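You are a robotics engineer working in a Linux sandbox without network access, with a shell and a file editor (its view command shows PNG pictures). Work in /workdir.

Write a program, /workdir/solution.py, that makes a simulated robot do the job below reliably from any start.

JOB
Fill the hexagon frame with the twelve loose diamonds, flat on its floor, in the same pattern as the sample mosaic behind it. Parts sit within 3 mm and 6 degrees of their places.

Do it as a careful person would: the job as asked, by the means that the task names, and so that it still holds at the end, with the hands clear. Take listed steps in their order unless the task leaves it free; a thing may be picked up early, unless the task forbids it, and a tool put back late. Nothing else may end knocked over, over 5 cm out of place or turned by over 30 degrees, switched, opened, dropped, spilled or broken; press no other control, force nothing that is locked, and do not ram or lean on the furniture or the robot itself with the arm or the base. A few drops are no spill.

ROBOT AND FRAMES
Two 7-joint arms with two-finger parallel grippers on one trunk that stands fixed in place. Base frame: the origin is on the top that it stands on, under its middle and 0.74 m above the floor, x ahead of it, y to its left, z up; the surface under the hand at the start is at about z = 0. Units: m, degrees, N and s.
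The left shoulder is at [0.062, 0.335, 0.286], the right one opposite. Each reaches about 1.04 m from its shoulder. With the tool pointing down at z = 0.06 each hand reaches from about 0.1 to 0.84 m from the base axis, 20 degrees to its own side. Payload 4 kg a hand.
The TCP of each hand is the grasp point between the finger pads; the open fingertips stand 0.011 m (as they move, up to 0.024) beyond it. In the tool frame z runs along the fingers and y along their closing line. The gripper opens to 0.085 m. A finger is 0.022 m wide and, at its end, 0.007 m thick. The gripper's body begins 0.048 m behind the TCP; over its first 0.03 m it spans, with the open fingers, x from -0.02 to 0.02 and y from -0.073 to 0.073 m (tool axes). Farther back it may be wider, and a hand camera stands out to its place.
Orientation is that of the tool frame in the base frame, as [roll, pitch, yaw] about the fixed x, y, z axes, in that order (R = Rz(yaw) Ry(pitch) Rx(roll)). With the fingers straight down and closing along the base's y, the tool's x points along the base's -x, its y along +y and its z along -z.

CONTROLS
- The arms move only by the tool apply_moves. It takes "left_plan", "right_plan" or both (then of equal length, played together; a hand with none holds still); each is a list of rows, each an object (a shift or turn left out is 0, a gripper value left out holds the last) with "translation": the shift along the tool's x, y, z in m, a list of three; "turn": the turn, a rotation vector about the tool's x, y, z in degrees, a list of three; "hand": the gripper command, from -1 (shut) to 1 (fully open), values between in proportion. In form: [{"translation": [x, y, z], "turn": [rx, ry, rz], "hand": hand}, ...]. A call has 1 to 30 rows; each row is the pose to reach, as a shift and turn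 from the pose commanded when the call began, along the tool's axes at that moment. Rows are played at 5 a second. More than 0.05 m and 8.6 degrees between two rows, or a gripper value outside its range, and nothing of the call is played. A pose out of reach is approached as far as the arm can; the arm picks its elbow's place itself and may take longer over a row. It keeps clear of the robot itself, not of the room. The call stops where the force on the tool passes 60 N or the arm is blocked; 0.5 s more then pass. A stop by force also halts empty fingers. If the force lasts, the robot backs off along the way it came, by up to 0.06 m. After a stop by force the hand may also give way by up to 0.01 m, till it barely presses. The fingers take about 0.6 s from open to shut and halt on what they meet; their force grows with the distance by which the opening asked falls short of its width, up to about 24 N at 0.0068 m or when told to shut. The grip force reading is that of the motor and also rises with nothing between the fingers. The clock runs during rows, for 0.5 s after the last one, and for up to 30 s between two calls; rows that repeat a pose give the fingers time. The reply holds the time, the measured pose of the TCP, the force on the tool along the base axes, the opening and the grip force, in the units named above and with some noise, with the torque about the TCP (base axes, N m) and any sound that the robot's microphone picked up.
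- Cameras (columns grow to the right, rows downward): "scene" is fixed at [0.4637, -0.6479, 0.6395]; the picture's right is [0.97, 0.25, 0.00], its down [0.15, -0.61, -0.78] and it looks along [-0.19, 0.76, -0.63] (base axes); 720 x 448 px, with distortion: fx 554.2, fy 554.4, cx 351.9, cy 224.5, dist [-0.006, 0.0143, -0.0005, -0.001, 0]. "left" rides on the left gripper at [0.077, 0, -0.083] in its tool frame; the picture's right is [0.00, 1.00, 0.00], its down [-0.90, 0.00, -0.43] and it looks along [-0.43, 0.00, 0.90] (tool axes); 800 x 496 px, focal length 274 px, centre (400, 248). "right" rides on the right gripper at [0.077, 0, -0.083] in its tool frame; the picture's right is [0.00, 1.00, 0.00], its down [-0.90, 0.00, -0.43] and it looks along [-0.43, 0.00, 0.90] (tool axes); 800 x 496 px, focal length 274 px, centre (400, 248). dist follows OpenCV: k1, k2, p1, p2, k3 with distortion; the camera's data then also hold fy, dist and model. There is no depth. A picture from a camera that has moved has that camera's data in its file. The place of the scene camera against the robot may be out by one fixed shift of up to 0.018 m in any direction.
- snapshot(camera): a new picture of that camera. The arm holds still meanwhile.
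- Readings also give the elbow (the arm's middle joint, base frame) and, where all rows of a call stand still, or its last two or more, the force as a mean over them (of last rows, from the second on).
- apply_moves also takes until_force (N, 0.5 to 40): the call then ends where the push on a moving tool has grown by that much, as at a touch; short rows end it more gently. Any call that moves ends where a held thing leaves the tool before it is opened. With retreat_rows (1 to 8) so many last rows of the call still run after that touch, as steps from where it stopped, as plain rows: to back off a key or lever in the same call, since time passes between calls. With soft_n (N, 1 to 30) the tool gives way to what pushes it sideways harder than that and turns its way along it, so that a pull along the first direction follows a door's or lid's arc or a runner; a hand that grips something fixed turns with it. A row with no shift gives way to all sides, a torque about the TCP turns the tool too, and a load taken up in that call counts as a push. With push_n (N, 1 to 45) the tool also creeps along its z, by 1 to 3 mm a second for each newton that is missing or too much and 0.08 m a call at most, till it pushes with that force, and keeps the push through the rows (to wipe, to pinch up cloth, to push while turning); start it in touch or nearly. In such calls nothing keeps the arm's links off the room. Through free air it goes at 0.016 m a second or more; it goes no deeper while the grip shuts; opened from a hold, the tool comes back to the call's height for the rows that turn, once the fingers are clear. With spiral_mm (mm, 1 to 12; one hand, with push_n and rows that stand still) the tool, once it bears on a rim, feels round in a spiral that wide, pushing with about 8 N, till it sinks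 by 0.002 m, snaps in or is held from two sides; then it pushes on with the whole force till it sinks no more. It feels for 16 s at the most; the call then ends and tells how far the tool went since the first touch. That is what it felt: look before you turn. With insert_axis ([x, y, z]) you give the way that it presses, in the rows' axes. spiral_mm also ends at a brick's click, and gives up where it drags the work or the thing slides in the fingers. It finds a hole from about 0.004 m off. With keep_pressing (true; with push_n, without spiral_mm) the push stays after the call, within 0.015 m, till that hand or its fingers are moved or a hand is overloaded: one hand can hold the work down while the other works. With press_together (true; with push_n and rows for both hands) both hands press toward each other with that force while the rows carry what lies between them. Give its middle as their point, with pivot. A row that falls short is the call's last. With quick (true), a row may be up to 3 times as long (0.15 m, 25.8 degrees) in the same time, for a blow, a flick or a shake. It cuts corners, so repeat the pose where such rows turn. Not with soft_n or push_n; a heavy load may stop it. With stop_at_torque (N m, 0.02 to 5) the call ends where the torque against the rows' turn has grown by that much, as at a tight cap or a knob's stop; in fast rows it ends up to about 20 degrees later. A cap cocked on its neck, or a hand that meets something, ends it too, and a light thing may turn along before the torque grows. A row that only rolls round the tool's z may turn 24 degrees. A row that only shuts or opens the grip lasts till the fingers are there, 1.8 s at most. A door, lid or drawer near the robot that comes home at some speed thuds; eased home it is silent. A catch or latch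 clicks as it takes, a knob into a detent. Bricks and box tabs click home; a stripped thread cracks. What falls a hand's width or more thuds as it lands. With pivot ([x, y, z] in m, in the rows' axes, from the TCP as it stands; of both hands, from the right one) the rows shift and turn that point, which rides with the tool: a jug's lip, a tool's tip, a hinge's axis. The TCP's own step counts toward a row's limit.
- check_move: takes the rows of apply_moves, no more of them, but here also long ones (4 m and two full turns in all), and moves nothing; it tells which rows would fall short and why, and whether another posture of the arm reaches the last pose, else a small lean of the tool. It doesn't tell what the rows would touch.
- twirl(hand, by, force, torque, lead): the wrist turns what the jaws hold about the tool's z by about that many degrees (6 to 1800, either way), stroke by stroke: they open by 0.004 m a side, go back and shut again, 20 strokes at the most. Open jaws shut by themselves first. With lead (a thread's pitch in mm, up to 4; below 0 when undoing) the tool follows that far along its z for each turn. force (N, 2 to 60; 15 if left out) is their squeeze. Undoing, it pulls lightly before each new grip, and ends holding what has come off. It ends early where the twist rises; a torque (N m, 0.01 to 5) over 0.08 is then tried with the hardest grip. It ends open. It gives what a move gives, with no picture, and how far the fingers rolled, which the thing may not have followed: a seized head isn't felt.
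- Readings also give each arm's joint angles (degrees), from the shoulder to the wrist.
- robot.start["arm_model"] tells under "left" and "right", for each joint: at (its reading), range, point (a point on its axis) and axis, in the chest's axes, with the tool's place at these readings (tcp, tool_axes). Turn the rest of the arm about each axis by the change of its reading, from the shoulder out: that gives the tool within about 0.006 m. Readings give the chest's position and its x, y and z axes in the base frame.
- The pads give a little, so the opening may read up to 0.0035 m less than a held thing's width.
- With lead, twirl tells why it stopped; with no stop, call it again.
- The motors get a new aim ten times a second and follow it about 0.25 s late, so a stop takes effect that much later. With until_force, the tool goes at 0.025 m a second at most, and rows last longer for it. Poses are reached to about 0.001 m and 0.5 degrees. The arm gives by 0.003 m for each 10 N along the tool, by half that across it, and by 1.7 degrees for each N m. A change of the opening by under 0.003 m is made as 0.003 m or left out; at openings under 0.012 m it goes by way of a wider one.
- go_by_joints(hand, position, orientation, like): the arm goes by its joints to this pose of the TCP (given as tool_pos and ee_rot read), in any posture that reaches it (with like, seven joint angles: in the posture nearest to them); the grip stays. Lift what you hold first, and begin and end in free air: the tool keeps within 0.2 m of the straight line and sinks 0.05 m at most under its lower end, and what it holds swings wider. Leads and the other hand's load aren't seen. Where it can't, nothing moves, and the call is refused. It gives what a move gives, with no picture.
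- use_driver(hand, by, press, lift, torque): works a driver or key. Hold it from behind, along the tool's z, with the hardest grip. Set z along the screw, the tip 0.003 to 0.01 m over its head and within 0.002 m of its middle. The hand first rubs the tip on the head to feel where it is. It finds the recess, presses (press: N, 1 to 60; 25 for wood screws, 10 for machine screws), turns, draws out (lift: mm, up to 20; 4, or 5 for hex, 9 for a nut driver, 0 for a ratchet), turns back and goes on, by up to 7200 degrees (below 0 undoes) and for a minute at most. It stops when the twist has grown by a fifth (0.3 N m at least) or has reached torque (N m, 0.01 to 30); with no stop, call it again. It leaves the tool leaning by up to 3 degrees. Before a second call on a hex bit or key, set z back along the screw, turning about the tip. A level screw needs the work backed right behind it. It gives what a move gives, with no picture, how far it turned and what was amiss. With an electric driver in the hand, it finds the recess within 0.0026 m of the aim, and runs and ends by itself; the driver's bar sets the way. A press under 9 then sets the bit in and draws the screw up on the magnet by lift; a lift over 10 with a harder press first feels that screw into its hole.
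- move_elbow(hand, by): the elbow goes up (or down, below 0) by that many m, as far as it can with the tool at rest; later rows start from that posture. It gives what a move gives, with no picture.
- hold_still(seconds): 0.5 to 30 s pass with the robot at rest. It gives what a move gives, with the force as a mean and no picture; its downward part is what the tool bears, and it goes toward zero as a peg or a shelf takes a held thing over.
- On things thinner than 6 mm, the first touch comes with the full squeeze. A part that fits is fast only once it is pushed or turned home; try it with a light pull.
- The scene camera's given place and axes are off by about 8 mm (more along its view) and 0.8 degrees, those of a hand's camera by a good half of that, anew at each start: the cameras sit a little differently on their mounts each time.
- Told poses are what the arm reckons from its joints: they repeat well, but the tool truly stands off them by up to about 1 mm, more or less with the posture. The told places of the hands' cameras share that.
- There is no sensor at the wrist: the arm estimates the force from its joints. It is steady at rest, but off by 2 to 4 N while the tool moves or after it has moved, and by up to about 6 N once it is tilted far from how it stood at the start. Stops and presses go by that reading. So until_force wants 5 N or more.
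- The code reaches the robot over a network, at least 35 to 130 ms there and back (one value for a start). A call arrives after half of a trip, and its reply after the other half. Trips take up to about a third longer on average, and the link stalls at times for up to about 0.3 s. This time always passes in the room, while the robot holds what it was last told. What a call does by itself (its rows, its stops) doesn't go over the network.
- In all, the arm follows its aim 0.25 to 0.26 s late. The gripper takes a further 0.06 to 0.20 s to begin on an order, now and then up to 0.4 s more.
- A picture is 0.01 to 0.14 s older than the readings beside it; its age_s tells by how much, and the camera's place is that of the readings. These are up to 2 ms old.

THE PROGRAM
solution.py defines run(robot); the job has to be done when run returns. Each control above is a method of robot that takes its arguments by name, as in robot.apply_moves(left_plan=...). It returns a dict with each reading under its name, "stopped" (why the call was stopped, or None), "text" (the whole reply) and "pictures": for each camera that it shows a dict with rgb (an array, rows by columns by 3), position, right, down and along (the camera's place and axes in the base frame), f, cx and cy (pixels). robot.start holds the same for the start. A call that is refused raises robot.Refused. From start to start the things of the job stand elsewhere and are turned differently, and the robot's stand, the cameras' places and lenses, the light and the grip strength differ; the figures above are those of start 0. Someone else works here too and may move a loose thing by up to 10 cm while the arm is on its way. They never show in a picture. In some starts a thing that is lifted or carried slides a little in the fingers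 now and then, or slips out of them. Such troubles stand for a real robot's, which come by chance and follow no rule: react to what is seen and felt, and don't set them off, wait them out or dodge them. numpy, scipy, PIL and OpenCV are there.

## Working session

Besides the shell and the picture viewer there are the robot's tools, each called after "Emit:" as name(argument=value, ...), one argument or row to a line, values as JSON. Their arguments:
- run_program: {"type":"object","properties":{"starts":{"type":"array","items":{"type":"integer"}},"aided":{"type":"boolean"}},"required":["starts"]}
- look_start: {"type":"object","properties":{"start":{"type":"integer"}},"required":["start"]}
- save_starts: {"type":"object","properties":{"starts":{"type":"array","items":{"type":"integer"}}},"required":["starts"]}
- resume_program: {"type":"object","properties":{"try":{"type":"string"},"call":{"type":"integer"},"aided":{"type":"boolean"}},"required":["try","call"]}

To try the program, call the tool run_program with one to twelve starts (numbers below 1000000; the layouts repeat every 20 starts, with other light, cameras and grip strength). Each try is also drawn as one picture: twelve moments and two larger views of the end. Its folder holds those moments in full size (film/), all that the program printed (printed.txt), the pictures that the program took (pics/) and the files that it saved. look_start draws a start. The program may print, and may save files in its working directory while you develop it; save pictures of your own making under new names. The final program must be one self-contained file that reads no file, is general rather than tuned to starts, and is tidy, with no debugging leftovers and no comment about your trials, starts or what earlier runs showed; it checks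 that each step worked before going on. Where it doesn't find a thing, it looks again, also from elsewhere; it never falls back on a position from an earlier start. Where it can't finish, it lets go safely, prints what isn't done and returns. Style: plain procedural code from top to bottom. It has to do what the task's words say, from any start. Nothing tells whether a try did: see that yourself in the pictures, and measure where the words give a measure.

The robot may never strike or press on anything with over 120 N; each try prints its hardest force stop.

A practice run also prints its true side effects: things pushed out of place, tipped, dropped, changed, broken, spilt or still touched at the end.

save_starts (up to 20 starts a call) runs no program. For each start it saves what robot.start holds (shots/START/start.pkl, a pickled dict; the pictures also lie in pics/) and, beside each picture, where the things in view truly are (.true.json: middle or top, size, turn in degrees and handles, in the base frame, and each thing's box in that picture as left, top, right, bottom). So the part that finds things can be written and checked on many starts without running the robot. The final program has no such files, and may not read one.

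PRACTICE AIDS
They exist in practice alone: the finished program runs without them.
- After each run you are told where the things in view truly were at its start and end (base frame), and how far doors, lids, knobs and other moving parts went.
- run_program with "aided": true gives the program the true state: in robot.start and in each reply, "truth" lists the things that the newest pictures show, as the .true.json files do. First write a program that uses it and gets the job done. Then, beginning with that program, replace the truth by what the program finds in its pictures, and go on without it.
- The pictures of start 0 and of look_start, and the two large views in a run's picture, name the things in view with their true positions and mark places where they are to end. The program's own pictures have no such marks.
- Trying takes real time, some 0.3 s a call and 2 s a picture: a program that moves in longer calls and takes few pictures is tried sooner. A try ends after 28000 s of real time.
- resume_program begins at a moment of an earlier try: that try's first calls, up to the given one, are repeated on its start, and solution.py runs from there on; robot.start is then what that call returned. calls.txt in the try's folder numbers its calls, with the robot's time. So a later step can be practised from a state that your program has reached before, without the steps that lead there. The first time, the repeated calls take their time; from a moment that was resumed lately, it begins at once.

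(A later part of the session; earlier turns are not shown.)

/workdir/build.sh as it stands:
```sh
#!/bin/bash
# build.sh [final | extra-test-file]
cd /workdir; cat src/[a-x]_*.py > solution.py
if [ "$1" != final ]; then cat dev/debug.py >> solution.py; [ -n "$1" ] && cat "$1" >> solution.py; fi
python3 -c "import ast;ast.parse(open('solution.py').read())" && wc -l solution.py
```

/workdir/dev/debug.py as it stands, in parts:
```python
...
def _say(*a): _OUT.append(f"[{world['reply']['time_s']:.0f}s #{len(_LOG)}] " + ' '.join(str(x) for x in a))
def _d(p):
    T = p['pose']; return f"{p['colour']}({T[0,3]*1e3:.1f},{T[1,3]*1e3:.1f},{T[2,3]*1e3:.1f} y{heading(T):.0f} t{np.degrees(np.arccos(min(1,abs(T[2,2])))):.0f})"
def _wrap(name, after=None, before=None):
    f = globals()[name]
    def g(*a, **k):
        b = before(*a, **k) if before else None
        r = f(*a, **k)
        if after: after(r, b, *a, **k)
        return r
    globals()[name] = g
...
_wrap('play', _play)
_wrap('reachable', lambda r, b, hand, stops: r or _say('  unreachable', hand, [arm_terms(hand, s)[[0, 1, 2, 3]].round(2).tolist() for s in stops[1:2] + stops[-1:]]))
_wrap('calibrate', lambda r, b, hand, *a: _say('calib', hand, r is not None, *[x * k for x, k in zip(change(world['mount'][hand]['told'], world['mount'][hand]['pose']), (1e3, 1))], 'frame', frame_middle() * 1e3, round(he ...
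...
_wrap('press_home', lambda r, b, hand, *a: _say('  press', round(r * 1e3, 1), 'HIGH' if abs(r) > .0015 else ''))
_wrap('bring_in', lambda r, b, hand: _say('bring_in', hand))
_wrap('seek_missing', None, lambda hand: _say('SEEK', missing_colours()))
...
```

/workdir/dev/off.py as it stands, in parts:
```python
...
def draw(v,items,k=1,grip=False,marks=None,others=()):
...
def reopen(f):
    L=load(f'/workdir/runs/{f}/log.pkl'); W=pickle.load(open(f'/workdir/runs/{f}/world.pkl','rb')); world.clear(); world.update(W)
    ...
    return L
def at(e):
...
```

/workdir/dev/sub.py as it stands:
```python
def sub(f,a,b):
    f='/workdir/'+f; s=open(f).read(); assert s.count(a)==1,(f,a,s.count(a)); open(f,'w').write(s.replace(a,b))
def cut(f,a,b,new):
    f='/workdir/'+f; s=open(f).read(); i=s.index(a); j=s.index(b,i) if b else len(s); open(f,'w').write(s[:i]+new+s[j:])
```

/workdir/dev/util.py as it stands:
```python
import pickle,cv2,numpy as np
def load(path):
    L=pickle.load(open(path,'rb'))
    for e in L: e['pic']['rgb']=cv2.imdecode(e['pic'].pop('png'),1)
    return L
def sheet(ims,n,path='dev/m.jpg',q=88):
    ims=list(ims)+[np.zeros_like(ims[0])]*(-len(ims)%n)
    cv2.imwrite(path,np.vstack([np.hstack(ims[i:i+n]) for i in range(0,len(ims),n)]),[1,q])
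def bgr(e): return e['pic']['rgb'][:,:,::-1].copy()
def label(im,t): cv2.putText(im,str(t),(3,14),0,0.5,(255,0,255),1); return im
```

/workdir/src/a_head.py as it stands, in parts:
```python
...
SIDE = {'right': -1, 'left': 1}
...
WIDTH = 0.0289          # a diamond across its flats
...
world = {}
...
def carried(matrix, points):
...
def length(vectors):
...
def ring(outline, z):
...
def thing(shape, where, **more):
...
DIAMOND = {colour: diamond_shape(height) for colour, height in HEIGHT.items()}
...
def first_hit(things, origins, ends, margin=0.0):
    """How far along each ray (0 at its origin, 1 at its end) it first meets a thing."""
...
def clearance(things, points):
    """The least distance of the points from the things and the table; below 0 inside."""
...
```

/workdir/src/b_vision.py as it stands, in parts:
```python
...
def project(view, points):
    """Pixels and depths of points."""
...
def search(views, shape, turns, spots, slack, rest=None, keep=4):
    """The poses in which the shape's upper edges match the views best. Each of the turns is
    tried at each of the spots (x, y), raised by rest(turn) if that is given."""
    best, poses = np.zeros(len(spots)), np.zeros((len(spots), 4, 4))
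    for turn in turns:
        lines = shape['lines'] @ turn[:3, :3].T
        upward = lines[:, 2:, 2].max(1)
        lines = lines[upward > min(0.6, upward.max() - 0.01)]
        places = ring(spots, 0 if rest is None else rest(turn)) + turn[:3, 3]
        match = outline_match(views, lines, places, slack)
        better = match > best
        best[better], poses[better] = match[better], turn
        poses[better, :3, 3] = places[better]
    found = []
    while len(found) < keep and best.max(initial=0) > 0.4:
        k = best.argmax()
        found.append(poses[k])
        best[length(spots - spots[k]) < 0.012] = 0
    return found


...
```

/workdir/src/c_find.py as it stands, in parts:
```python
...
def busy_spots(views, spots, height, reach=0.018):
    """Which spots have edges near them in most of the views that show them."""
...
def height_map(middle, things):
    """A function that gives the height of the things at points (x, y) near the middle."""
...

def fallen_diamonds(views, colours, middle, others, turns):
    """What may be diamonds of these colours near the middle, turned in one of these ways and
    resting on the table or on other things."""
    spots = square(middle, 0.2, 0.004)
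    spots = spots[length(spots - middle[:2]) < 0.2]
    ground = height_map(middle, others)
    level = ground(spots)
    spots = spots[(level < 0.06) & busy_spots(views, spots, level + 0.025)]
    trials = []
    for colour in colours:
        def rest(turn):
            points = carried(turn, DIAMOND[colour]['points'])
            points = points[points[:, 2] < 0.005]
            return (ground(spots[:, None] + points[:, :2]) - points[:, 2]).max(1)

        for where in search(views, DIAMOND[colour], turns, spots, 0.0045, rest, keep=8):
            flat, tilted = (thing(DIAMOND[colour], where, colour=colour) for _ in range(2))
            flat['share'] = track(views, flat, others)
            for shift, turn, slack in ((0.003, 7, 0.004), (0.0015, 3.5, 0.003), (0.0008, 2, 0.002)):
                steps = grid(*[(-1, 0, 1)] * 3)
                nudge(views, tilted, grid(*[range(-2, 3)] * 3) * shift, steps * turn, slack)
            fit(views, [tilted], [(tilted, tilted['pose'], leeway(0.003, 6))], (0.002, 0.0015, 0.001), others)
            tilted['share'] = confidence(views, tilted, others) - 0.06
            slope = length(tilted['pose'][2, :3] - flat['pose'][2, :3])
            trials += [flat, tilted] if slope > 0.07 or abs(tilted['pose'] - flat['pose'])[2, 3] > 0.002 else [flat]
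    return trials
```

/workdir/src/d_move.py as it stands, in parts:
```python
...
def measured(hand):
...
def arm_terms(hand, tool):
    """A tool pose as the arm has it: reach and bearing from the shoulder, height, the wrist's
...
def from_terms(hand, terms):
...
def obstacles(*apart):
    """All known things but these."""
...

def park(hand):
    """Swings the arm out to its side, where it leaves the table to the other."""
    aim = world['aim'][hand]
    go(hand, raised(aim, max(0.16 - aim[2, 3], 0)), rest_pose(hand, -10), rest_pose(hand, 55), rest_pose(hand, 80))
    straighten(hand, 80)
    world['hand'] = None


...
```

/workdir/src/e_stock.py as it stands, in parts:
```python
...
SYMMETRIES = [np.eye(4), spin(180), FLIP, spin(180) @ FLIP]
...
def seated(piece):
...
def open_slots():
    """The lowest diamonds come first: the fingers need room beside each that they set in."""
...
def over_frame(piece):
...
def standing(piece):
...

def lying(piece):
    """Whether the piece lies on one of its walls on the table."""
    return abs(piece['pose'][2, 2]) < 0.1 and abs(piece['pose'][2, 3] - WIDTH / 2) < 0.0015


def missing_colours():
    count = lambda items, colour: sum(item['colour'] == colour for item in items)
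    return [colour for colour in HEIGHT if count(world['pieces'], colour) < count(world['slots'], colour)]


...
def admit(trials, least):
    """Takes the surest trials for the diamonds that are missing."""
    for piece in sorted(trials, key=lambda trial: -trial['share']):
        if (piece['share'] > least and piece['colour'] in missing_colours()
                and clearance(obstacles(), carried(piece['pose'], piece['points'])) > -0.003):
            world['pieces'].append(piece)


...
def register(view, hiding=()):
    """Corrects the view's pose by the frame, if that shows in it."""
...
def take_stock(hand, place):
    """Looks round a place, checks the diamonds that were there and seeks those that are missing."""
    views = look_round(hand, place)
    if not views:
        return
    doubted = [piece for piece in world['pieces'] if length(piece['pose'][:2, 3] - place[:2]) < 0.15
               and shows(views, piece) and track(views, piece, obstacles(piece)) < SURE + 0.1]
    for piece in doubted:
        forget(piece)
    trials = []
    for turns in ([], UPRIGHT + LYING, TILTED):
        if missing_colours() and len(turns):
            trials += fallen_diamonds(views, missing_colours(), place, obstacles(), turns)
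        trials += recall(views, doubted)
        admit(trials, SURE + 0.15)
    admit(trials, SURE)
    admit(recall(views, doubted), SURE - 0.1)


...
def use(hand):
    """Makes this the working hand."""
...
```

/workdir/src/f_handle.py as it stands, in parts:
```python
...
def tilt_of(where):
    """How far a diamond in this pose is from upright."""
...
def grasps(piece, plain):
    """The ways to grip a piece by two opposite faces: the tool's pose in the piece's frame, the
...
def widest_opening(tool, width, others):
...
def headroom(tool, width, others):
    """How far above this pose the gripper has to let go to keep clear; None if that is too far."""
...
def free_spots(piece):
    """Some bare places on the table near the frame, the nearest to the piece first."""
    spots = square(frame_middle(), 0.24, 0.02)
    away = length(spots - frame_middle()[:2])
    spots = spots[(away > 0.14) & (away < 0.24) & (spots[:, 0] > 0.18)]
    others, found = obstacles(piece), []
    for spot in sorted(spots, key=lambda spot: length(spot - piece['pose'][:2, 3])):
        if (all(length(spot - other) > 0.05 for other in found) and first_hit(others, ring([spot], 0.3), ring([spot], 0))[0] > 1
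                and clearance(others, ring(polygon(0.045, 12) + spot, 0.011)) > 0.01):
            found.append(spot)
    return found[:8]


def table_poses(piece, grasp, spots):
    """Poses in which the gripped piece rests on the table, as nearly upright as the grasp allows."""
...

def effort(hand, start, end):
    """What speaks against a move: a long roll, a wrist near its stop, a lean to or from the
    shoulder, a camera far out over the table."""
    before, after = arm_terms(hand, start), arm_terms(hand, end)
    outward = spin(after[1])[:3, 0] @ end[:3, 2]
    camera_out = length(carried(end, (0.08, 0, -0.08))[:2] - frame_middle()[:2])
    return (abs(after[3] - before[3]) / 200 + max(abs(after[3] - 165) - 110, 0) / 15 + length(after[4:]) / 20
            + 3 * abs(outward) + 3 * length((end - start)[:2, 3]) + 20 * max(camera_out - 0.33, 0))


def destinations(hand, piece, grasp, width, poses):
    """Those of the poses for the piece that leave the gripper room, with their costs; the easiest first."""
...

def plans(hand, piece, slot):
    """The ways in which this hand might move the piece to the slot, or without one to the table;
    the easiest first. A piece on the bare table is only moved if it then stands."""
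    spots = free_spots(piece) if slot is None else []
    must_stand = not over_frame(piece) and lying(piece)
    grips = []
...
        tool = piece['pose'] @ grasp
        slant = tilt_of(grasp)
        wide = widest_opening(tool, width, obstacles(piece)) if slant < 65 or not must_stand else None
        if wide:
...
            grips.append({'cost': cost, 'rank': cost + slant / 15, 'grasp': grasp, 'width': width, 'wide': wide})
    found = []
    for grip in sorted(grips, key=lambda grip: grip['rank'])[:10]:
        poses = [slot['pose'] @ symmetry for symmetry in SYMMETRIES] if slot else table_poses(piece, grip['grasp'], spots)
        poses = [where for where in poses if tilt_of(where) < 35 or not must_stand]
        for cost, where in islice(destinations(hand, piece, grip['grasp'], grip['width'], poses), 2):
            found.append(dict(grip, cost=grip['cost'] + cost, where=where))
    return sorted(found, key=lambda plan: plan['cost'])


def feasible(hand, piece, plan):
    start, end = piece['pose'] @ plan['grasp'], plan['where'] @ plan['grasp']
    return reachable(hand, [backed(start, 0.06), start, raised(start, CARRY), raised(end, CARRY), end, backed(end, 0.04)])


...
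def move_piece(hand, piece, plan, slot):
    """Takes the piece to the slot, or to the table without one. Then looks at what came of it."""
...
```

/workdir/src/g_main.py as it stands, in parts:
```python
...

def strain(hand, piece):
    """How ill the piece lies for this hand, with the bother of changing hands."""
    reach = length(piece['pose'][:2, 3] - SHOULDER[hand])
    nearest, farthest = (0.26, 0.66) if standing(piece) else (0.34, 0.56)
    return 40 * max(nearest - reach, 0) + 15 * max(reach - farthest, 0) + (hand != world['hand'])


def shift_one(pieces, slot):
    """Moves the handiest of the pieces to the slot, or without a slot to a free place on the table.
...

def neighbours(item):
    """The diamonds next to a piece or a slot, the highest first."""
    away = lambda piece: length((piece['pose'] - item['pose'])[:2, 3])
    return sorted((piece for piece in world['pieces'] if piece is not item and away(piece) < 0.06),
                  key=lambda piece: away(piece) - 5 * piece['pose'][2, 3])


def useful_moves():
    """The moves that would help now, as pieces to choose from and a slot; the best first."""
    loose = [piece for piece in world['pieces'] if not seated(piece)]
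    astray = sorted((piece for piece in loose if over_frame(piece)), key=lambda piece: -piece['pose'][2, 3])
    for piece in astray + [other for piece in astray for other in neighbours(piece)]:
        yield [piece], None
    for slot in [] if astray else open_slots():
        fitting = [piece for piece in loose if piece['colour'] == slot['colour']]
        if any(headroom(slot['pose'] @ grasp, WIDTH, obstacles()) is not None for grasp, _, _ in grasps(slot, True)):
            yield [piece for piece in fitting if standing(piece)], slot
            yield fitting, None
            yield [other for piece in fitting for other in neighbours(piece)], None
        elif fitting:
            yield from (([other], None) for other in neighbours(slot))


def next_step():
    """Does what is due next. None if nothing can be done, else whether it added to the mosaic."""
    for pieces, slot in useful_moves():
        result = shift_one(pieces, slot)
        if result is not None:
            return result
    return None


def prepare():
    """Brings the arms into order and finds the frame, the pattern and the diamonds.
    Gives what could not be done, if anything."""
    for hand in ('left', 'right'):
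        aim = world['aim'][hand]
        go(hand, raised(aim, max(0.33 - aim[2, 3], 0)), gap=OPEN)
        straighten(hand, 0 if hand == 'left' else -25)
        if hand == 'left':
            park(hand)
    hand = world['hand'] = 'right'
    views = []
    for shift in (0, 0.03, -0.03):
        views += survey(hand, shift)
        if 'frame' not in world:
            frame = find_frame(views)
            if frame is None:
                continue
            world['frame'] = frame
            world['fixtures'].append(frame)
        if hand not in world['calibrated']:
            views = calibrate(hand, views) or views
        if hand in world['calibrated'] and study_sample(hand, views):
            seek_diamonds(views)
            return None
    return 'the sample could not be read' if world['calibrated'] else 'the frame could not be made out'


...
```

```bash
cd /workdir && cat > dev/tr.sh <<'E'
#!/bin/bash
# compact trace without the routine lines
grep -v -E "admit [0-9.]+ \[\]|  reg |  load True.*\] $|  order True|  press -?[0-9.]+ $|insert ok|calib|admit 0.4 |sample True|t0\) ok .*tilt 0 0 " /workdir/runs/$1/trace.txt | sed -e 's/ next .*//' -e 's/stopped in row//' | cut -c1-${2:-190}
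E
chmod +x dev/tr.sh; dev/tr.sh 010_start5
```

```text
[120s #19] DROPPED beige [246.35 -32.46  85.15]
[136s #23]   admit 0.6 ['beige(274.3,6.9,18.0 y4 t0)0.83']
[136s #23] stock [244.71 -33.32  65.04] missing [] open 11 cpu 4
[157s #26] set_down 0.0288 [183.3 118.2  28.4] [  0.47  75.02   0.03 255.22  -0.1   -0.2 ] [ 87.  44.  20. 103. -22.  37. -55.]
[172s #30]   admit 0.6 ['beige(183.6,118.8,8.0 y30 t0)0.85']
[172s #30] stock [183.73 118.11   8.11] missing [] open 11 cpu 4
[189s #33]   load True [-0.14  0.24  2.44] [ 0.03 -0.63 -0.06] SLID
[244s #38] bring_in left
[268s #46] pick left beige(271.9,-281.9,8.0 y111 t0) FAILED ['be0.85/0.2', 'be0.04/0.4'] gap 0.0473 0.0469 tilt 0 0 resid 0 roll 212 206
[282s #50]   admit 0.6 ['beige(334.2,-234.0,8.0 y110 t0)0.79']
[282s #50] stock [ 271.92 -281.95    8.  ] missing [] open 9 cpu 4
[305s #52] DROPPED beige [276.97  25.05  88.69]
[322s #56]   admit 0.6 ['beige(284.9,21.8,18.0 y126 t0)0.79']
[322s #56] stock [282.24  22.17  68.76] missing [] open 9 cpu 5
[348s #59] set_down 0.0288 [184.52 118.55  28.5 ] [  0.25 -60.49   0.03 210.63   0.05   0.09] [ 57.  30.  -2. 143.  10.   7. -39.]
[364s #63]   admit 0.6 ['beige(185.1,118.5,8.0 y120 t0)0.80']
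[364s #63] stock [184.31 118.32   8.11] missing [] open 9 cpu 4
[508s #85] DROPPED black [383.33 138.48 109.64]
[525s #89]   admit 0.45 ['black(466.7,140.6,14.5 y-105 t90)0.50']
[525s #89] stock [386.03 138.95  80.34] missing [] open 4 cpu 26
[562s #91] DROPPED black [294.03 122.23 114.6 ]
[578s #95]   admit 0.6 ['black(211.0,107.8,14.5 y56 t90)0.81']
[578s #95] stock [290.26 122.4   85.28] missing [] open 4 cpu 5
[594s #98]   load True [-0.75  0.22  4.54] [-0.07  3.42  0.2 ] SLID
[622s #101] DROPPED black [231.76 -79.83 117.28]
[638s #105]   admit 0.6 ['black(222.5,-115.5,14.5 y-107 t90)0.79']
[638s #105] stock [225.21 -77.19  87.26] missing [] open 3 cpu 5
[655s #107] pick left black(223.1,-116.6,14.5 y-106 t90) ok ['bl0.81/0.6', 'bl0.87/0.6'] gap 0.0288 0.0409 tilt 52 45 resid 0 roll 224 273
[662s #108]   load True [-2.23  0.27  3.54] [-0.01  0.44  0.04] SLID
[665s #108] set_down 0.0288 [ 309.1  -147.07   34.2 ] [  0.54 -62.86   0.03 273.12 -22.69  39.21] [ 17.  72. -48.  77.   3.  56. -75.]
[681s #112]   admit 0.6 ['black(287.0,-159.9,17.0 y0 t0)0.91']
[681s #112] stock [ 284.26 -161.78   17.18] missing [] open 3 cpu 4
[731s #116] bring_in right
[731s #116]   unreachable right [[0.48, 69.14, 0.04, 115.96], [0.55, 64.67, 0.06, 94.67]]
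[731s #116]   unreachable right [[0.48, 69.14, 0.04, 115.96], [0.55, 71.24, 0.06, 101.24]]
[731s #116]   unreachable right [[0.48, 72.84, 0.04, 94.32], [0.54, 60.15, 0.06, 90.15]]
[731s #116]   unreachable right [[0.48, 72.84, 0.04, 94.32], [0.51, 65.99, 0.06, 95.99]]
[731s #116]   unreachable right [[0.48, 70.05, 0.04, 112.42], [0.55, 64.51, 0.07, 94.51]]
[731s #116]   unreachable right [[0.48, 70.05, 0.04, 112.42], [0.55, 71.09, 0.07, 101.09]]
[731s #116]   unreachable right [[0.48, 72.84, 0.04, 274.32], [0.51, 65.99, 0.06, 275.99]]
[731s #116]   unreachable right [[0.48, 72.84, 0.04, 274.32], [0.49, 68.89, 0.06, 248.89]]
[731s #116]   unreachable right [[0.48, 71.91, 0.04, 97.85], [0.54, 60.31, 0.07, 90.31]]
[731s #116]   unreachable right [[0.48, 71.91, 0.04, 97.85], [0.51, 66.16, 0.07, 96.16]]
[731s #116]   unreachable right [[0.48, 70.05, 0.04, 292.42], [0.55, 64.51, 0.07, 274.51]]
[731s #116]   unreachable right [[0.48, 71.91, 0.04, 277.85], [0.51, 66.16, 0.07, 276.16]]
[731s #116]   unreachable right [[0.48, 71.91, 0.04, 277.85], [0.49, 69.06, 0.07, 249.06]]
[731s #116]   unreachable right [[0.48, 70.05, 0.04, 292.42], [0.62, 65.24, 0.07, 275.24]]
[740s #116]   short right [ 140.14 -778.16  340.  ] at [ 171.1 -755.8  341.1] None [-1.6, 0.9, 1.7] 0.0851 [-70  18   8  79  -2  83  62]
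[748s #116] bring_in left
[748s #116]   unreachable left [[0.25, -55.57, 0.04, 214.08], [0.25, -48.63, 0.06, 258.63]]
[748s #116]   unreachable left [[0.27, -53.59, 0.04, 191.23], [0.23, -59.85, 0.07, 269.85]]
[758s #118] pick left black(211.3,107.3,14.5 y55 t90) ok ['bl0.73/0.5', 'bl0.72/0.6'] gap 0.0288 0.0409 tilt 41 45 resid 15 roll 191 271
[769s #119] set_down 0.0288 [292.57 198.02  37.8 ] [  0.27 -30.71   0.04 270.63  38.56 -22.61] [  91.   51.   31.  127.   21.   35. -144.]
[786s #123]   admit 0.6 ['black(304.8,217.8,17.0 y28 t0)0.84']
[786s #123] stock [304.03 217.67  23.6 ] missing [] open 2 cpu 4
[828s #131] stock [284.1   -1.99   0.  ] missing [] open 1 cpu 1
```

```bash
cd /workdir && dev/tr.sh 010_start6; dev/tr.sh 010_start7
```

```text
[128s #21]   unreachable right [[0.59, 81.96, 0.03, 114.32], [0.49, 56.76, 0.08, 86.78]]
[128s #21]   unreachable right [[0.59, 81.96, 0.03, 174.32], [0.49, 56.76, 0.08, 146.78]]
[128s #21]   unreachable right [[0.59, 81.96, 0.03, 114.32], [0.49, 56.76, 0.08, 86.78]]
[128s #21]   unreachable right [[0.59, 81.96, 0.03, 114.32], [0.49, 56.76, 0.08, 266.78]]
[128s #21]   unreachable right [[0.59, 81.96, 0.03, 174.32], [0.49, 56.76, 0.08, 146.78]]
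[128s #21]   unreachable right [[0.59, 81.96, 0.03, 114.32], [0.49, 56.76, 0.08, 266.78]]
[172s #27] DROPPED beige [300.58 193.72  89.39]
[191s #31]   admit 0.6 ['beige(363.4,235.0,8.0 y155 t0)0.63']
[191s #31] stock [297.42 196.53  69.61] missing [] open 9 cpu 4
[208s #33] DROPPED beige [277.87  75.89 100.26]
[223s #37]   admit 0.6 ['beige(279.6,70.1,18.0 y116 t0)0.73']
[223s #37] stock [279.41  72.16  80.39] missing [] open 9 cpu 5
[245s #40] set_down 0.0292 [345.7 207.9  29.4] [  0.61  62.41   0.03 272.41  -0.17   0.1 ] [ 76.  59.  31.  69. -31.  60. -73.]
[260s #44]   admit 0.6 ['beige(345.5,208.2,8.0 y120 t0)0.77']
[260s #44] stock [344.75 207.89   8.5 ] missing [] open 9 cpu 4
[326s #54] DROPPED gold [320.14  51.2   98.97]
[342s #58]   admit 0.6 ['gold(314.8,45.6,22.5 y-179 t0)0.79']
[342s #58] stock [317.45  49.59  74.11] missing [] open 6 cpu 1
[370s #62]   order False be0.68/0.8 be0.81/0.3 be0.65/0.3 be0.74/0.6 go0.81/0.3 go0.80/0.3 go0.60/1.3
[383s #66] stock [255.55  47.73  24.78] missing [] open 5 cpu 1
[399s #68] DROPPED gold [384.11 -77.47 103.84]
[416s #72]   admit 0.6 ['gold(313.2,-142.9,12.5 y53 t0)0.74']
[416s #72] stock [380.66 -80.59  79.53] missing [] open 5 cpu 4
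[436s #74] DROPPED gold [279.35 102.75  95.17]
[452s #78]   admit 0.6 ['gold(283.6,105.5,28.5 y-1 t0)0.76']
[452s #78] stock [282.11 104.94  70.82] missing [] open 5 cpu 4
[471s #81] set_down 0.0288 [364.9 188.6  37.9] [ 0.6  59.95  0.04 90.05 -0.   -0.  ] [57. 55. -6. 70.  6. 55. 87.]
[487s #85]   admit 0.6 ['gold(364.7,189.0,12.5 y-1 t0)0.74']
[487s #85] stock [365.25 188.46  13.14] missing [] open 5 cpu 4
[554s #96]   short right [270.97  22.6   59.69] at [271.1  22.9  77.9]  7 (right hand): the force on the tool changed by as muc [1.6, -0.8, -0.6] 0.0288 [ 72  33  18 112 -17  38 -13]
[615s #102] bring_in left
[670s #116] stock [285.26  47.87  -0.  ] missing [] open 0 cpu 2
[91s #15] DROPPED beige [300.13 -21.09  89.09]
[107s #19]   admit 0.6 ['beige(270.6,-11.3,18.0 y29 t0)0.88']
[107s #19] stock [296.69 -21.52  67.96] missing [] open 12 cpu 5
[129s #22] set_down 0.0288 [ 345.2 -141.2   29.3] [  0.34  34.38   0.03 244.28  -0.05  -0.09] [ 50.  35.  23. 127. -34.  24. -30.]
[145s #26]   admit 0.6 ['beige(345.6,-141.4,8.0 y0 t0)0.79']
[145s #26] stock [ 345.17 -141.31    8.49] missing [] open 12 cpu 4
[215s #36] DROPPED beige [345.11  -5.15  80.83]
[232s #40]   admit 0.6 ['beige(334.3,-17.7,22.4 y124 t19)0.87']
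[232s #40] stock [343.9   -9.84  60.53] missing [] open 10 cpu 5
[247s #42] pick right beige(334.3,-18.1,22.4 y124 t19) ok ['be0.93/0.3', 'be0.92/0.2'] gap 0.0288 0.0469 tilt 10 15 resid 0 roll 252 272
[254s #43] set_down 0.0288 [ 351.9 -152.1   31.1] [  0.34  32.25   0.03 272.32  12.99   7.7 ] [ 35.  37.  24. 126. -53.  37. -27.]
[269s #47]   admit 0.6 ['beige(345.8,-141.6,8.0 y90 t0)0.87']
[269s #47] stock [ 345.41 -141.3     8.24] missing [] open 10 cpu 4
[316s #51] bring_in left
[400s #67] DROPPED gold [388.6  -65.03  90.1 ]
[416s #71]   admit 0.6 ['gold(368.2,-94.5,12.5 y108 t0)0.69']
[416s #71] stock [382.97 -70.64  65.69] missing [] open 7 cpu 5
[437s #73] DROPPED gold [280.47 -68.89  90.09]
[454s #77]   admit 0.6 ['gold(160.1,-124.7,14.5 y-117 t90)0.81']
[454s #77] stock [279.71 -67.26  64.98] missing [] open 7 cpu 5
[474s #79] DROPPED gold [329.65 -16.43  98.7 ]
[493s #83]   admit 0.6 ['black(244.0,157.3,17.0 y60 t0)0.90']
[493s #83]   admit 0.6 ['gold(325.0,-9.8,27.8 y157 t39)0.82']
[493s #83] stock [327.42 -11.83  74.17] missing [] open 8 cpu 33
[530s #85] pick left gold(324.9,-9.6,27.8 y157 t39) ok ['go0.81/0.7', 'go0.89/0.7'] gap 0.0288 0.0469 tilt 39 0 resid 0 roll 67 67
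[538s #86] set_down 0.0288 [ 271.26 -162.17   37.7 ] [  0.54 -67.17   0.04  67.11  -0.2    0.3 ] [ 42.  57. -45.  86.  45.  56.  80.]
[553s #90]   admit 0.6 ['gold(264.4,-162.3,12.5 y150 t0)0.72']
[553s #90] stock [ 264.96 -161.88   12.77] missing [] open 8 cpu 5
[581s #93] set_down 0.0288 [ 345.21 -141.59   29.7 ] [  0.55 -59.28   0.03 149.32   0.1   -0.1 ] [ 45.  53. -25.  82.  26.  50.  12.]
[599s #97]   admit 0.6 ['beige(344.9,-141.7,8.0 y120 t0)0.84']
[599s #97] stock [ 344.95 -142.04    8.84] missing [] open 8 cpu 4
[620s #100] set_down 0.0291 [ 424.96 -121.4    37.5 ] [  0.58 -51.51   0.04 261.34  -0.05   0.09] [ 52.  52.   3.  76.  -3.  52. -79.]
[636s #104]   admit 0.6 ['gold(425.4,-122.3,12.5 y1 t0)0.79']
[636s #104] stock [ 425.33 -121.6    12.74] missing [] open 9 cpu 5
[653s #107]   load True [-0.41  0.27  2.94] [-0.01 -0.97  0.16] SLID
[754s #122] pick left gold(160.5,-125.8,14.5 y-117 t90) ok ['go0.82/0.7', 'go0.56/0.5'] gap 0.0288 0.0409 tilt 52 45 resid 0 roll 221 275
[761s #123]   load True [-1.25  0.55  2.72] [ 0.05 -0.83 -0.01] SLID
[765s #123] set_down 0.0288 [ 307.82 -188.08   30.4 ] [  0.58 -64.83   0.03 275.17 -22.38  38.23] [ 17.  83. -68.  70.  28.  61. -94.]
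[782s #127]   admit 0.6 ['gold(286.4,-200.2,12.5 y0 t0)0.72']
[782s #127] stock [ 284.65 -202.27   12.27] missing [] open 5 cpu 4
[801s #130]   short left [285.05  49.15  50.58] at [285.55  49.56  59.1 ]  7 (left hand): the force on the tool changed by as much [-0.3, 1.0, -0.1] 0.0288 [  5  67 -83 120  73  73  29]
[938s #152] stock [284.94  -1.76  -0.  ] missing [] open 0 cpu 2
```

```bash
cd /workdir && grep "#89\]" runs/010_start5/trace.txt | cut -c1-250; cat > dev/t1.py <<'E'
exec(open('/workdir/dev/off.py').read())
L=reopen('010_start5'); ims=[]
p=thing(DIAMOND['black'],[T for c,T in L[90]['pieces'] if abs(T[2,2])<.1][0],colour='black')
S=world['fixtures'][1]
for n in range(85,89):
    v=at(L[n]); im=draw(v,[p],2)
    c=project(v,carried(S['pose'],S['solids'][0]['corners']))[0]*2; cv2.polylines(im,[cv2.convexHull(c.astype(np.int32))],True,(0,0,255))
    x,y=(project(v,p['pose'][:3,3])[0]*2).astype(int); x=np.clip(x,350,1250); y=np.clip(y,250,740); ims.append(im[y-250:y+250,x-350:x+350])
sheet(ims,2)
E
python3 dev/t1.py
```

```text
[525s #89]   admit 0.6 [] next ['black(299.0,24.0,27.0 y61 t0)0.22', 'black(242.8,27.9,27.0 y62 t0)0.21']
[525s #89]   admit 0.6 [] next ['black(466.7,140.6,14.5 y-105 t90)0.50', 'black(467.1,139.6,14.1 y-109 t87)0.43']
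[525s #89]   admit 0.6 [] next ['black(466.7,140.6,14.5 y-105 t90)0.50', 'black(467.1,139.6,14.1 y-109 t87)0.43']
[525s #89]   admit 0.45 ['black(466.7,140.6,14.5 y-105 t90)0.50'] next ['black(467.1,139.6,14.1 y-109 t87)0.43', 'black(467.2,139.5,13.9 y-110 t85)0.43']
[525s #89] stock [386.03 138.95  80.34] missing [] open 4 cpu 26
```

View /workdir/dev/m.jpg

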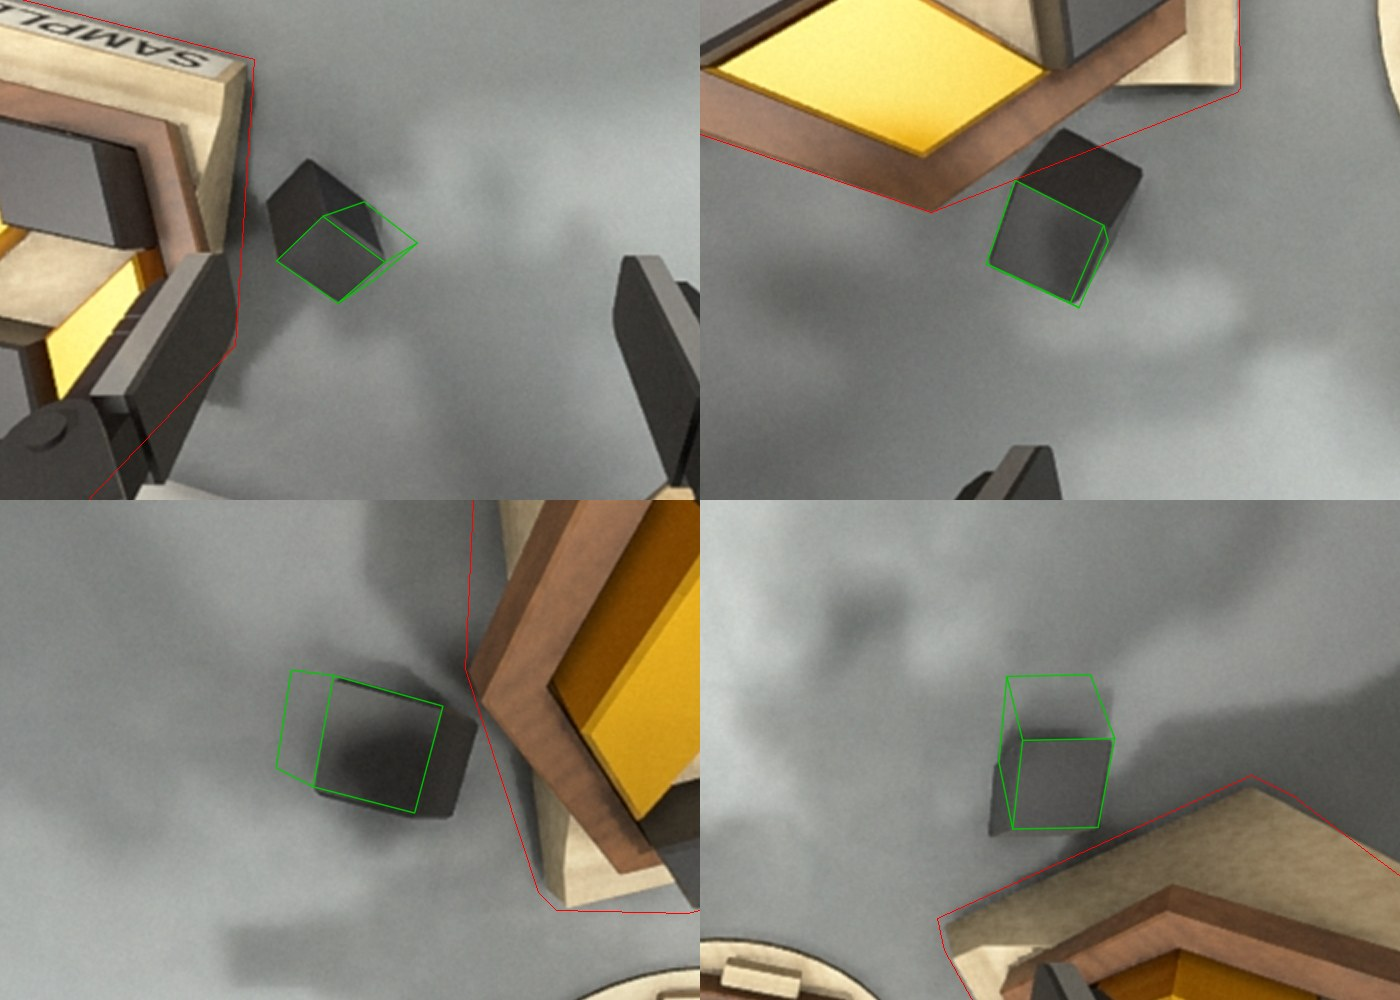

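```bash
cd /workdir && python3 - <<'E'
exec(open('dev/sub.py').read())
sub('src/b_vision.py',"""        upward = lines[:, 2:, 2].max(1)
        lines = lines[upward > min(0.6, upward.max() - 0.01)]
""","""        lines = lines[lines[:, 2:, 2].max(1) > 0.45]
""")
sub('src/c_find.py','''def fallen_diamonds(views, colours, middle, others, turns):
    """What may be diamonds of these colours near the middle, turned in one of these ways and
    resting on the table or on other things."""''','''def fallen_diamonds(views, colours, middle, turns, beds, others):
    """What may be diamonds of these colours near the middle, turned in one of these ways and
    resting on the table or on the beds."""''')
sub('src/c_find.py',"ground = height_map(middle, others)","ground = height_map(middle, beds)")
sub('src/c_find.py',"""    level = ground(spots)
    spots = spots[(level < 0.06) & busy_spots(views, spots, level + 0.025)]
""","""    spots = spots[busy_spots(views, spots, ground(spots) + 0.025) & (first_hit(others, ring(spots, 0.015), ring(spots, 0.014), -0.005) > 1)]
""".replace(" & (first_hit(others, ring(spots, 0.015), ring(spots, 0.014), -0.005) > 1)",""))
sub('src/c_find.py',"0.0045, rest, keep=8)","0.0045, rest, keep=12)")
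sub('src/e_stock.py',"fallen_diamonds(views, missing_colours(), place, obstacles(), turns)","fallen_diamonds(views, missing_colours(), place, turns, [world['frame'], *world['pieces']], obstacles())")
sub('src/e_stock.py',"clearance(obstacles(), carried(piece['pose'], piece['points'])) > -0.003","clearance([world['frame'], *world['pieces']], carried(piece['pose'], piece['points'])) > -0.003")
cut('src/e_stock.py','def lying','def missing_colours','')
# plans with an aim
cut('src/f_handle.py','def plans(','def feasible','''def plans(hand, piece, slot, upright):
    """The ways in which this hand might move the piece to the slot, or without one to the table,
    where it is to end upright or just anyhow; the easiest first."""
    grips = []
    for grasp, width, lack in grasps(piece, slot is not None):
        tool = piece['pose'] @ grasp
        wide = widest_opening(tool, width, obstacles(piece)) if tilt_of(grasp) < 65 or not upright else None
        if wide:
            cost = effort(hand, world['aim'][hand], tool) + 100 * (width + 0.018 - wide) + 150 * lack
            grips.append({'cost': cost, 'grasp': grasp, 'width': width, 'wide': wide})
    spots = free_spots(piece) if slot is None else []
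    found = []
    for grip in sorted(grips, key=lambda grip: grip['cost'] + upright * tilt_of(grip['grasp']) / 15)[:12]:
        poses = [slot['pose'] @ symmetry for symmetry in SYMMETRIES] if slot else table_poses(piece, grip['grasp'], spots)
        poses = [where for where in poses if tilt_of(where) < 35 or not upright]
        for cost, where in islice(destinations(hand, piece, grip['grasp'], grip['width'], poses), 3):
            found.append(dict(grip, cost=grip['cost'] + cost, where=where))
    return sorted(found, key=lambda plan: plan['cost'])


''')
sub('src/f_handle.py','''    """What speaks against a move: a long roll, a wrist near its stop, a lean to or from the
    shoulder, a camera far out over the table."""''','''    """What speaks against a move: a long way or roll, a wrist near its stop, a lean, above all
    to or from the shoulder, a camera far out over the table."""''')
sub('src/f_handle.py',"""            + 3 * abs(outward) + 3 * length((end - start)[:2, 3]) + 20 * max(camera_out - 0.33, 0))
""","""            + 3 * abs(outward) + 3 * length((end - start)[:2, 3]) + 20 * max(camera_out - 0.33, 0) + strain(hand, end))
""")
sub('src/f_handle.py',"def effort(",'''def strain(hand, where):
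    """How ill a place lies for this hand: too near, too far or across the robot's front."""
    reach, bearing = arm_terms(hand, where)[:2]
    return 30 * max(0.28 - reach, 0) + 12 * max(reach - 0.62, 0) + max(-SIDE[hand] * bearing - 68, 0) / 12


def effort(''')
sub('src/f_handle.py',"""    spots = spots[(away > 0.14) & (away < 0.24) & (spots[:, 0] > 0.18)]
""","""    spots = spots[(away > 0.14) & (away < 0.24) & (spots[:, 0] > 0.2) & (length(spots - piece['pose'][:2, 3]) > 0.04)]
""")
cut('src/g_main.py','def strain','def neighbours','''def shift_one(pieces, slot=None, upright=True):
    """Moves the handiest of the pieces to the slot, or without a slot to a free place on the table.
    None if none can be moved, else whether it is now in the slot."""
    choices = [(strain(hand, piece['pose']) + (hand != world['hand']), hand, piece) for hand in SIDE for piece in pieces]
    for _, hand, piece in sorted(choices, key=lambda choice: choice[0]):
        if hand != world['hand'] and not plans(hand, piece, slot, upright) or not use(hand):
            continue
        for plan in plans(hand, piece, slot, upright):
            if feasible(hand, piece, plan):
                return move_piece(hand, piece, plan, slot)
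    return None


''')
cut('src/g_main.py','def useful_moves','def prepare','''def useful_moves():
    """The moves that would help now, the best first: pieces to choose from, their slot, and
    whether the piece is to end upright."""
    loose = [piece for piece in world['pieces'] if not seated(piece)]
    astray = sorted((piece for piece in loose if over_frame(piece)), key=lambda piece: -piece['pose'][2, 3])
    for piece in astray + [other for piece in astray for other in neighbours(piece)]:
        yield from (([piece], None, True), ([piece], None, False))
    for slot in [] if astray else open_slots():
        fitting = [piece for piece in loose if piece['colour'] == slot['colour']]
        if any(headroom(slot['pose'] @ grasp, WIDTH, obstacles()) is not None for grasp, _, _ in grasps(slot, True)):
            yield [piece for piece in fitting if standing(piece)], slot, True
            yield from ((fitting, None, True), (fitting, None, False))
            yield [other for piece in fitting for other in neighbours(piece)], None, True
        elif fitting:
            yield from (([other], None, True) for other in neighbours(slot))


def next_step():
    """Does what is due next. None if nothing can be done, else whether it added to the mosaic."""
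    lift_elbow(world['hand'])
    for move in useful_moves():
        result = shift_one(*move)
        if result is not None:
            return result
    return None


''')
sub('src/d_move.py',"def park(",'''def lift_elbow(hand):
    if abs(world['reply'][hand + '_joint angles'][2]) > 30:
        world['reply'] = world['robot'].move_elbow(hand=hand, by=0.3)


def park(''')
sub('dev/debug.py',"_wrap('bring_in'","_wrap('lift_elbow', lambda r, b, hand: b is world['reply'] or _say('  elbow', b[hand + '_joint angles'], world['reply'][hand + '_joint angles'], (measured(hand) - world['aim'][hand])[:3, 3] * 1e3), lambda h: world['reply'])\n_wrap('bring_in'")
sub('dev/debug.py',"r or _say('  unreachable'","r or (_OUT and 'unreachable' in _OUT[-1]) or _say('  unreachable'")
E
cat > dev/t2.py <<'E'
exec(open('/workdir/dev/off.py').read())
exec(open('/workdir/dev/debug.py').read().split("def _wrap")[0])
def stock(run,n,place):
    L=reopen(run); V=[at(L[k]) for k in range(n-4,n)]
    for v in V: register(v)
    global look_round; look_round=lambda *a:V
    t=time.time(); k=len(world['pieces']); take_stock('right',np.array(place)); print(run,n,[f"{_d(p)}{p['share']:.2f}" for p in world['pieces'] if 'share' in p],missing_colours(),round(time.time()-t))
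    world['aim']={h:from_terms(h,(0.42,-30*SIDE[h],0.13,120,0,0)) for h in SIDE}
    return world['pieces'][-1]
p=stock('010_start5',89,(.386,.139,0))
for up in (True,False):
    t=time.time(); P=plans('left',p,None,up); print(up,len(P),time.time()-t,[(round(q['cost'],1),q['width'],q['wide'],round(tilt_of(p['pose']@q['grasp'])),round(tilt_of(q['where']))) for q in P[:4]])
stock('010_start5',95,(.29,.122,0)); stock('010_start7',40,(.344,-.01,0)); stock('010_start7',83,(.327,-.012,0)); stock('008_start21',43,(.255,0,0))
E
python3 dev/t2.py
```

```text
010_start5 89 ['black(462.4,124.7,14.5 y75 t90)0.77'] [] 5
True 12 0.630620002746582 [(np.float64(10.0), 0.0289, 0.0409, 52, 0), (np.float64(10.0), 0.0289, 0.0409, 52, 0), (np.float64(10.3), 0.0289, 0.0409, 52, 0), (np.float64(10.8), 0.0289, 0.0409, 41, 15)]
False 36 1.841456413269043 [(np.float64(8.2), 0.034, 0.052000000000000005, 15, 90), (np.float64(8.3), 0.034, 0.052000000000000005, 15, 90), (np.float64(8.5), 0.034, 0.052000000000000005, 15, 90), (np.float64(8.6), 0.034, 0.052000000000000005, 30, 90)]
010_start5 95 ['black(211.0,107.8,14.5 y56 t90)0.81'] [] 6
010_start7 40 ['beige(334.3,-17.7,22.4 y124 t19)0.87'] [] 6
010_start7 83 ['black(244.0,157.3,17.0 y60 t0)0.90', 'gold(325.0,-9.8,27.8 y-23 t39)0.83'] [] 45
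008_start21 43 ['gold(252.9,2.0,29.1 y-8 t48)0.83', 'beige(271.6,24.5,18.0 y121 t0)0.53'] [] 74
```

```bash
cd /workdir && ./build.sh dev/test_drop.py
```

```text
1434 solution.py
```

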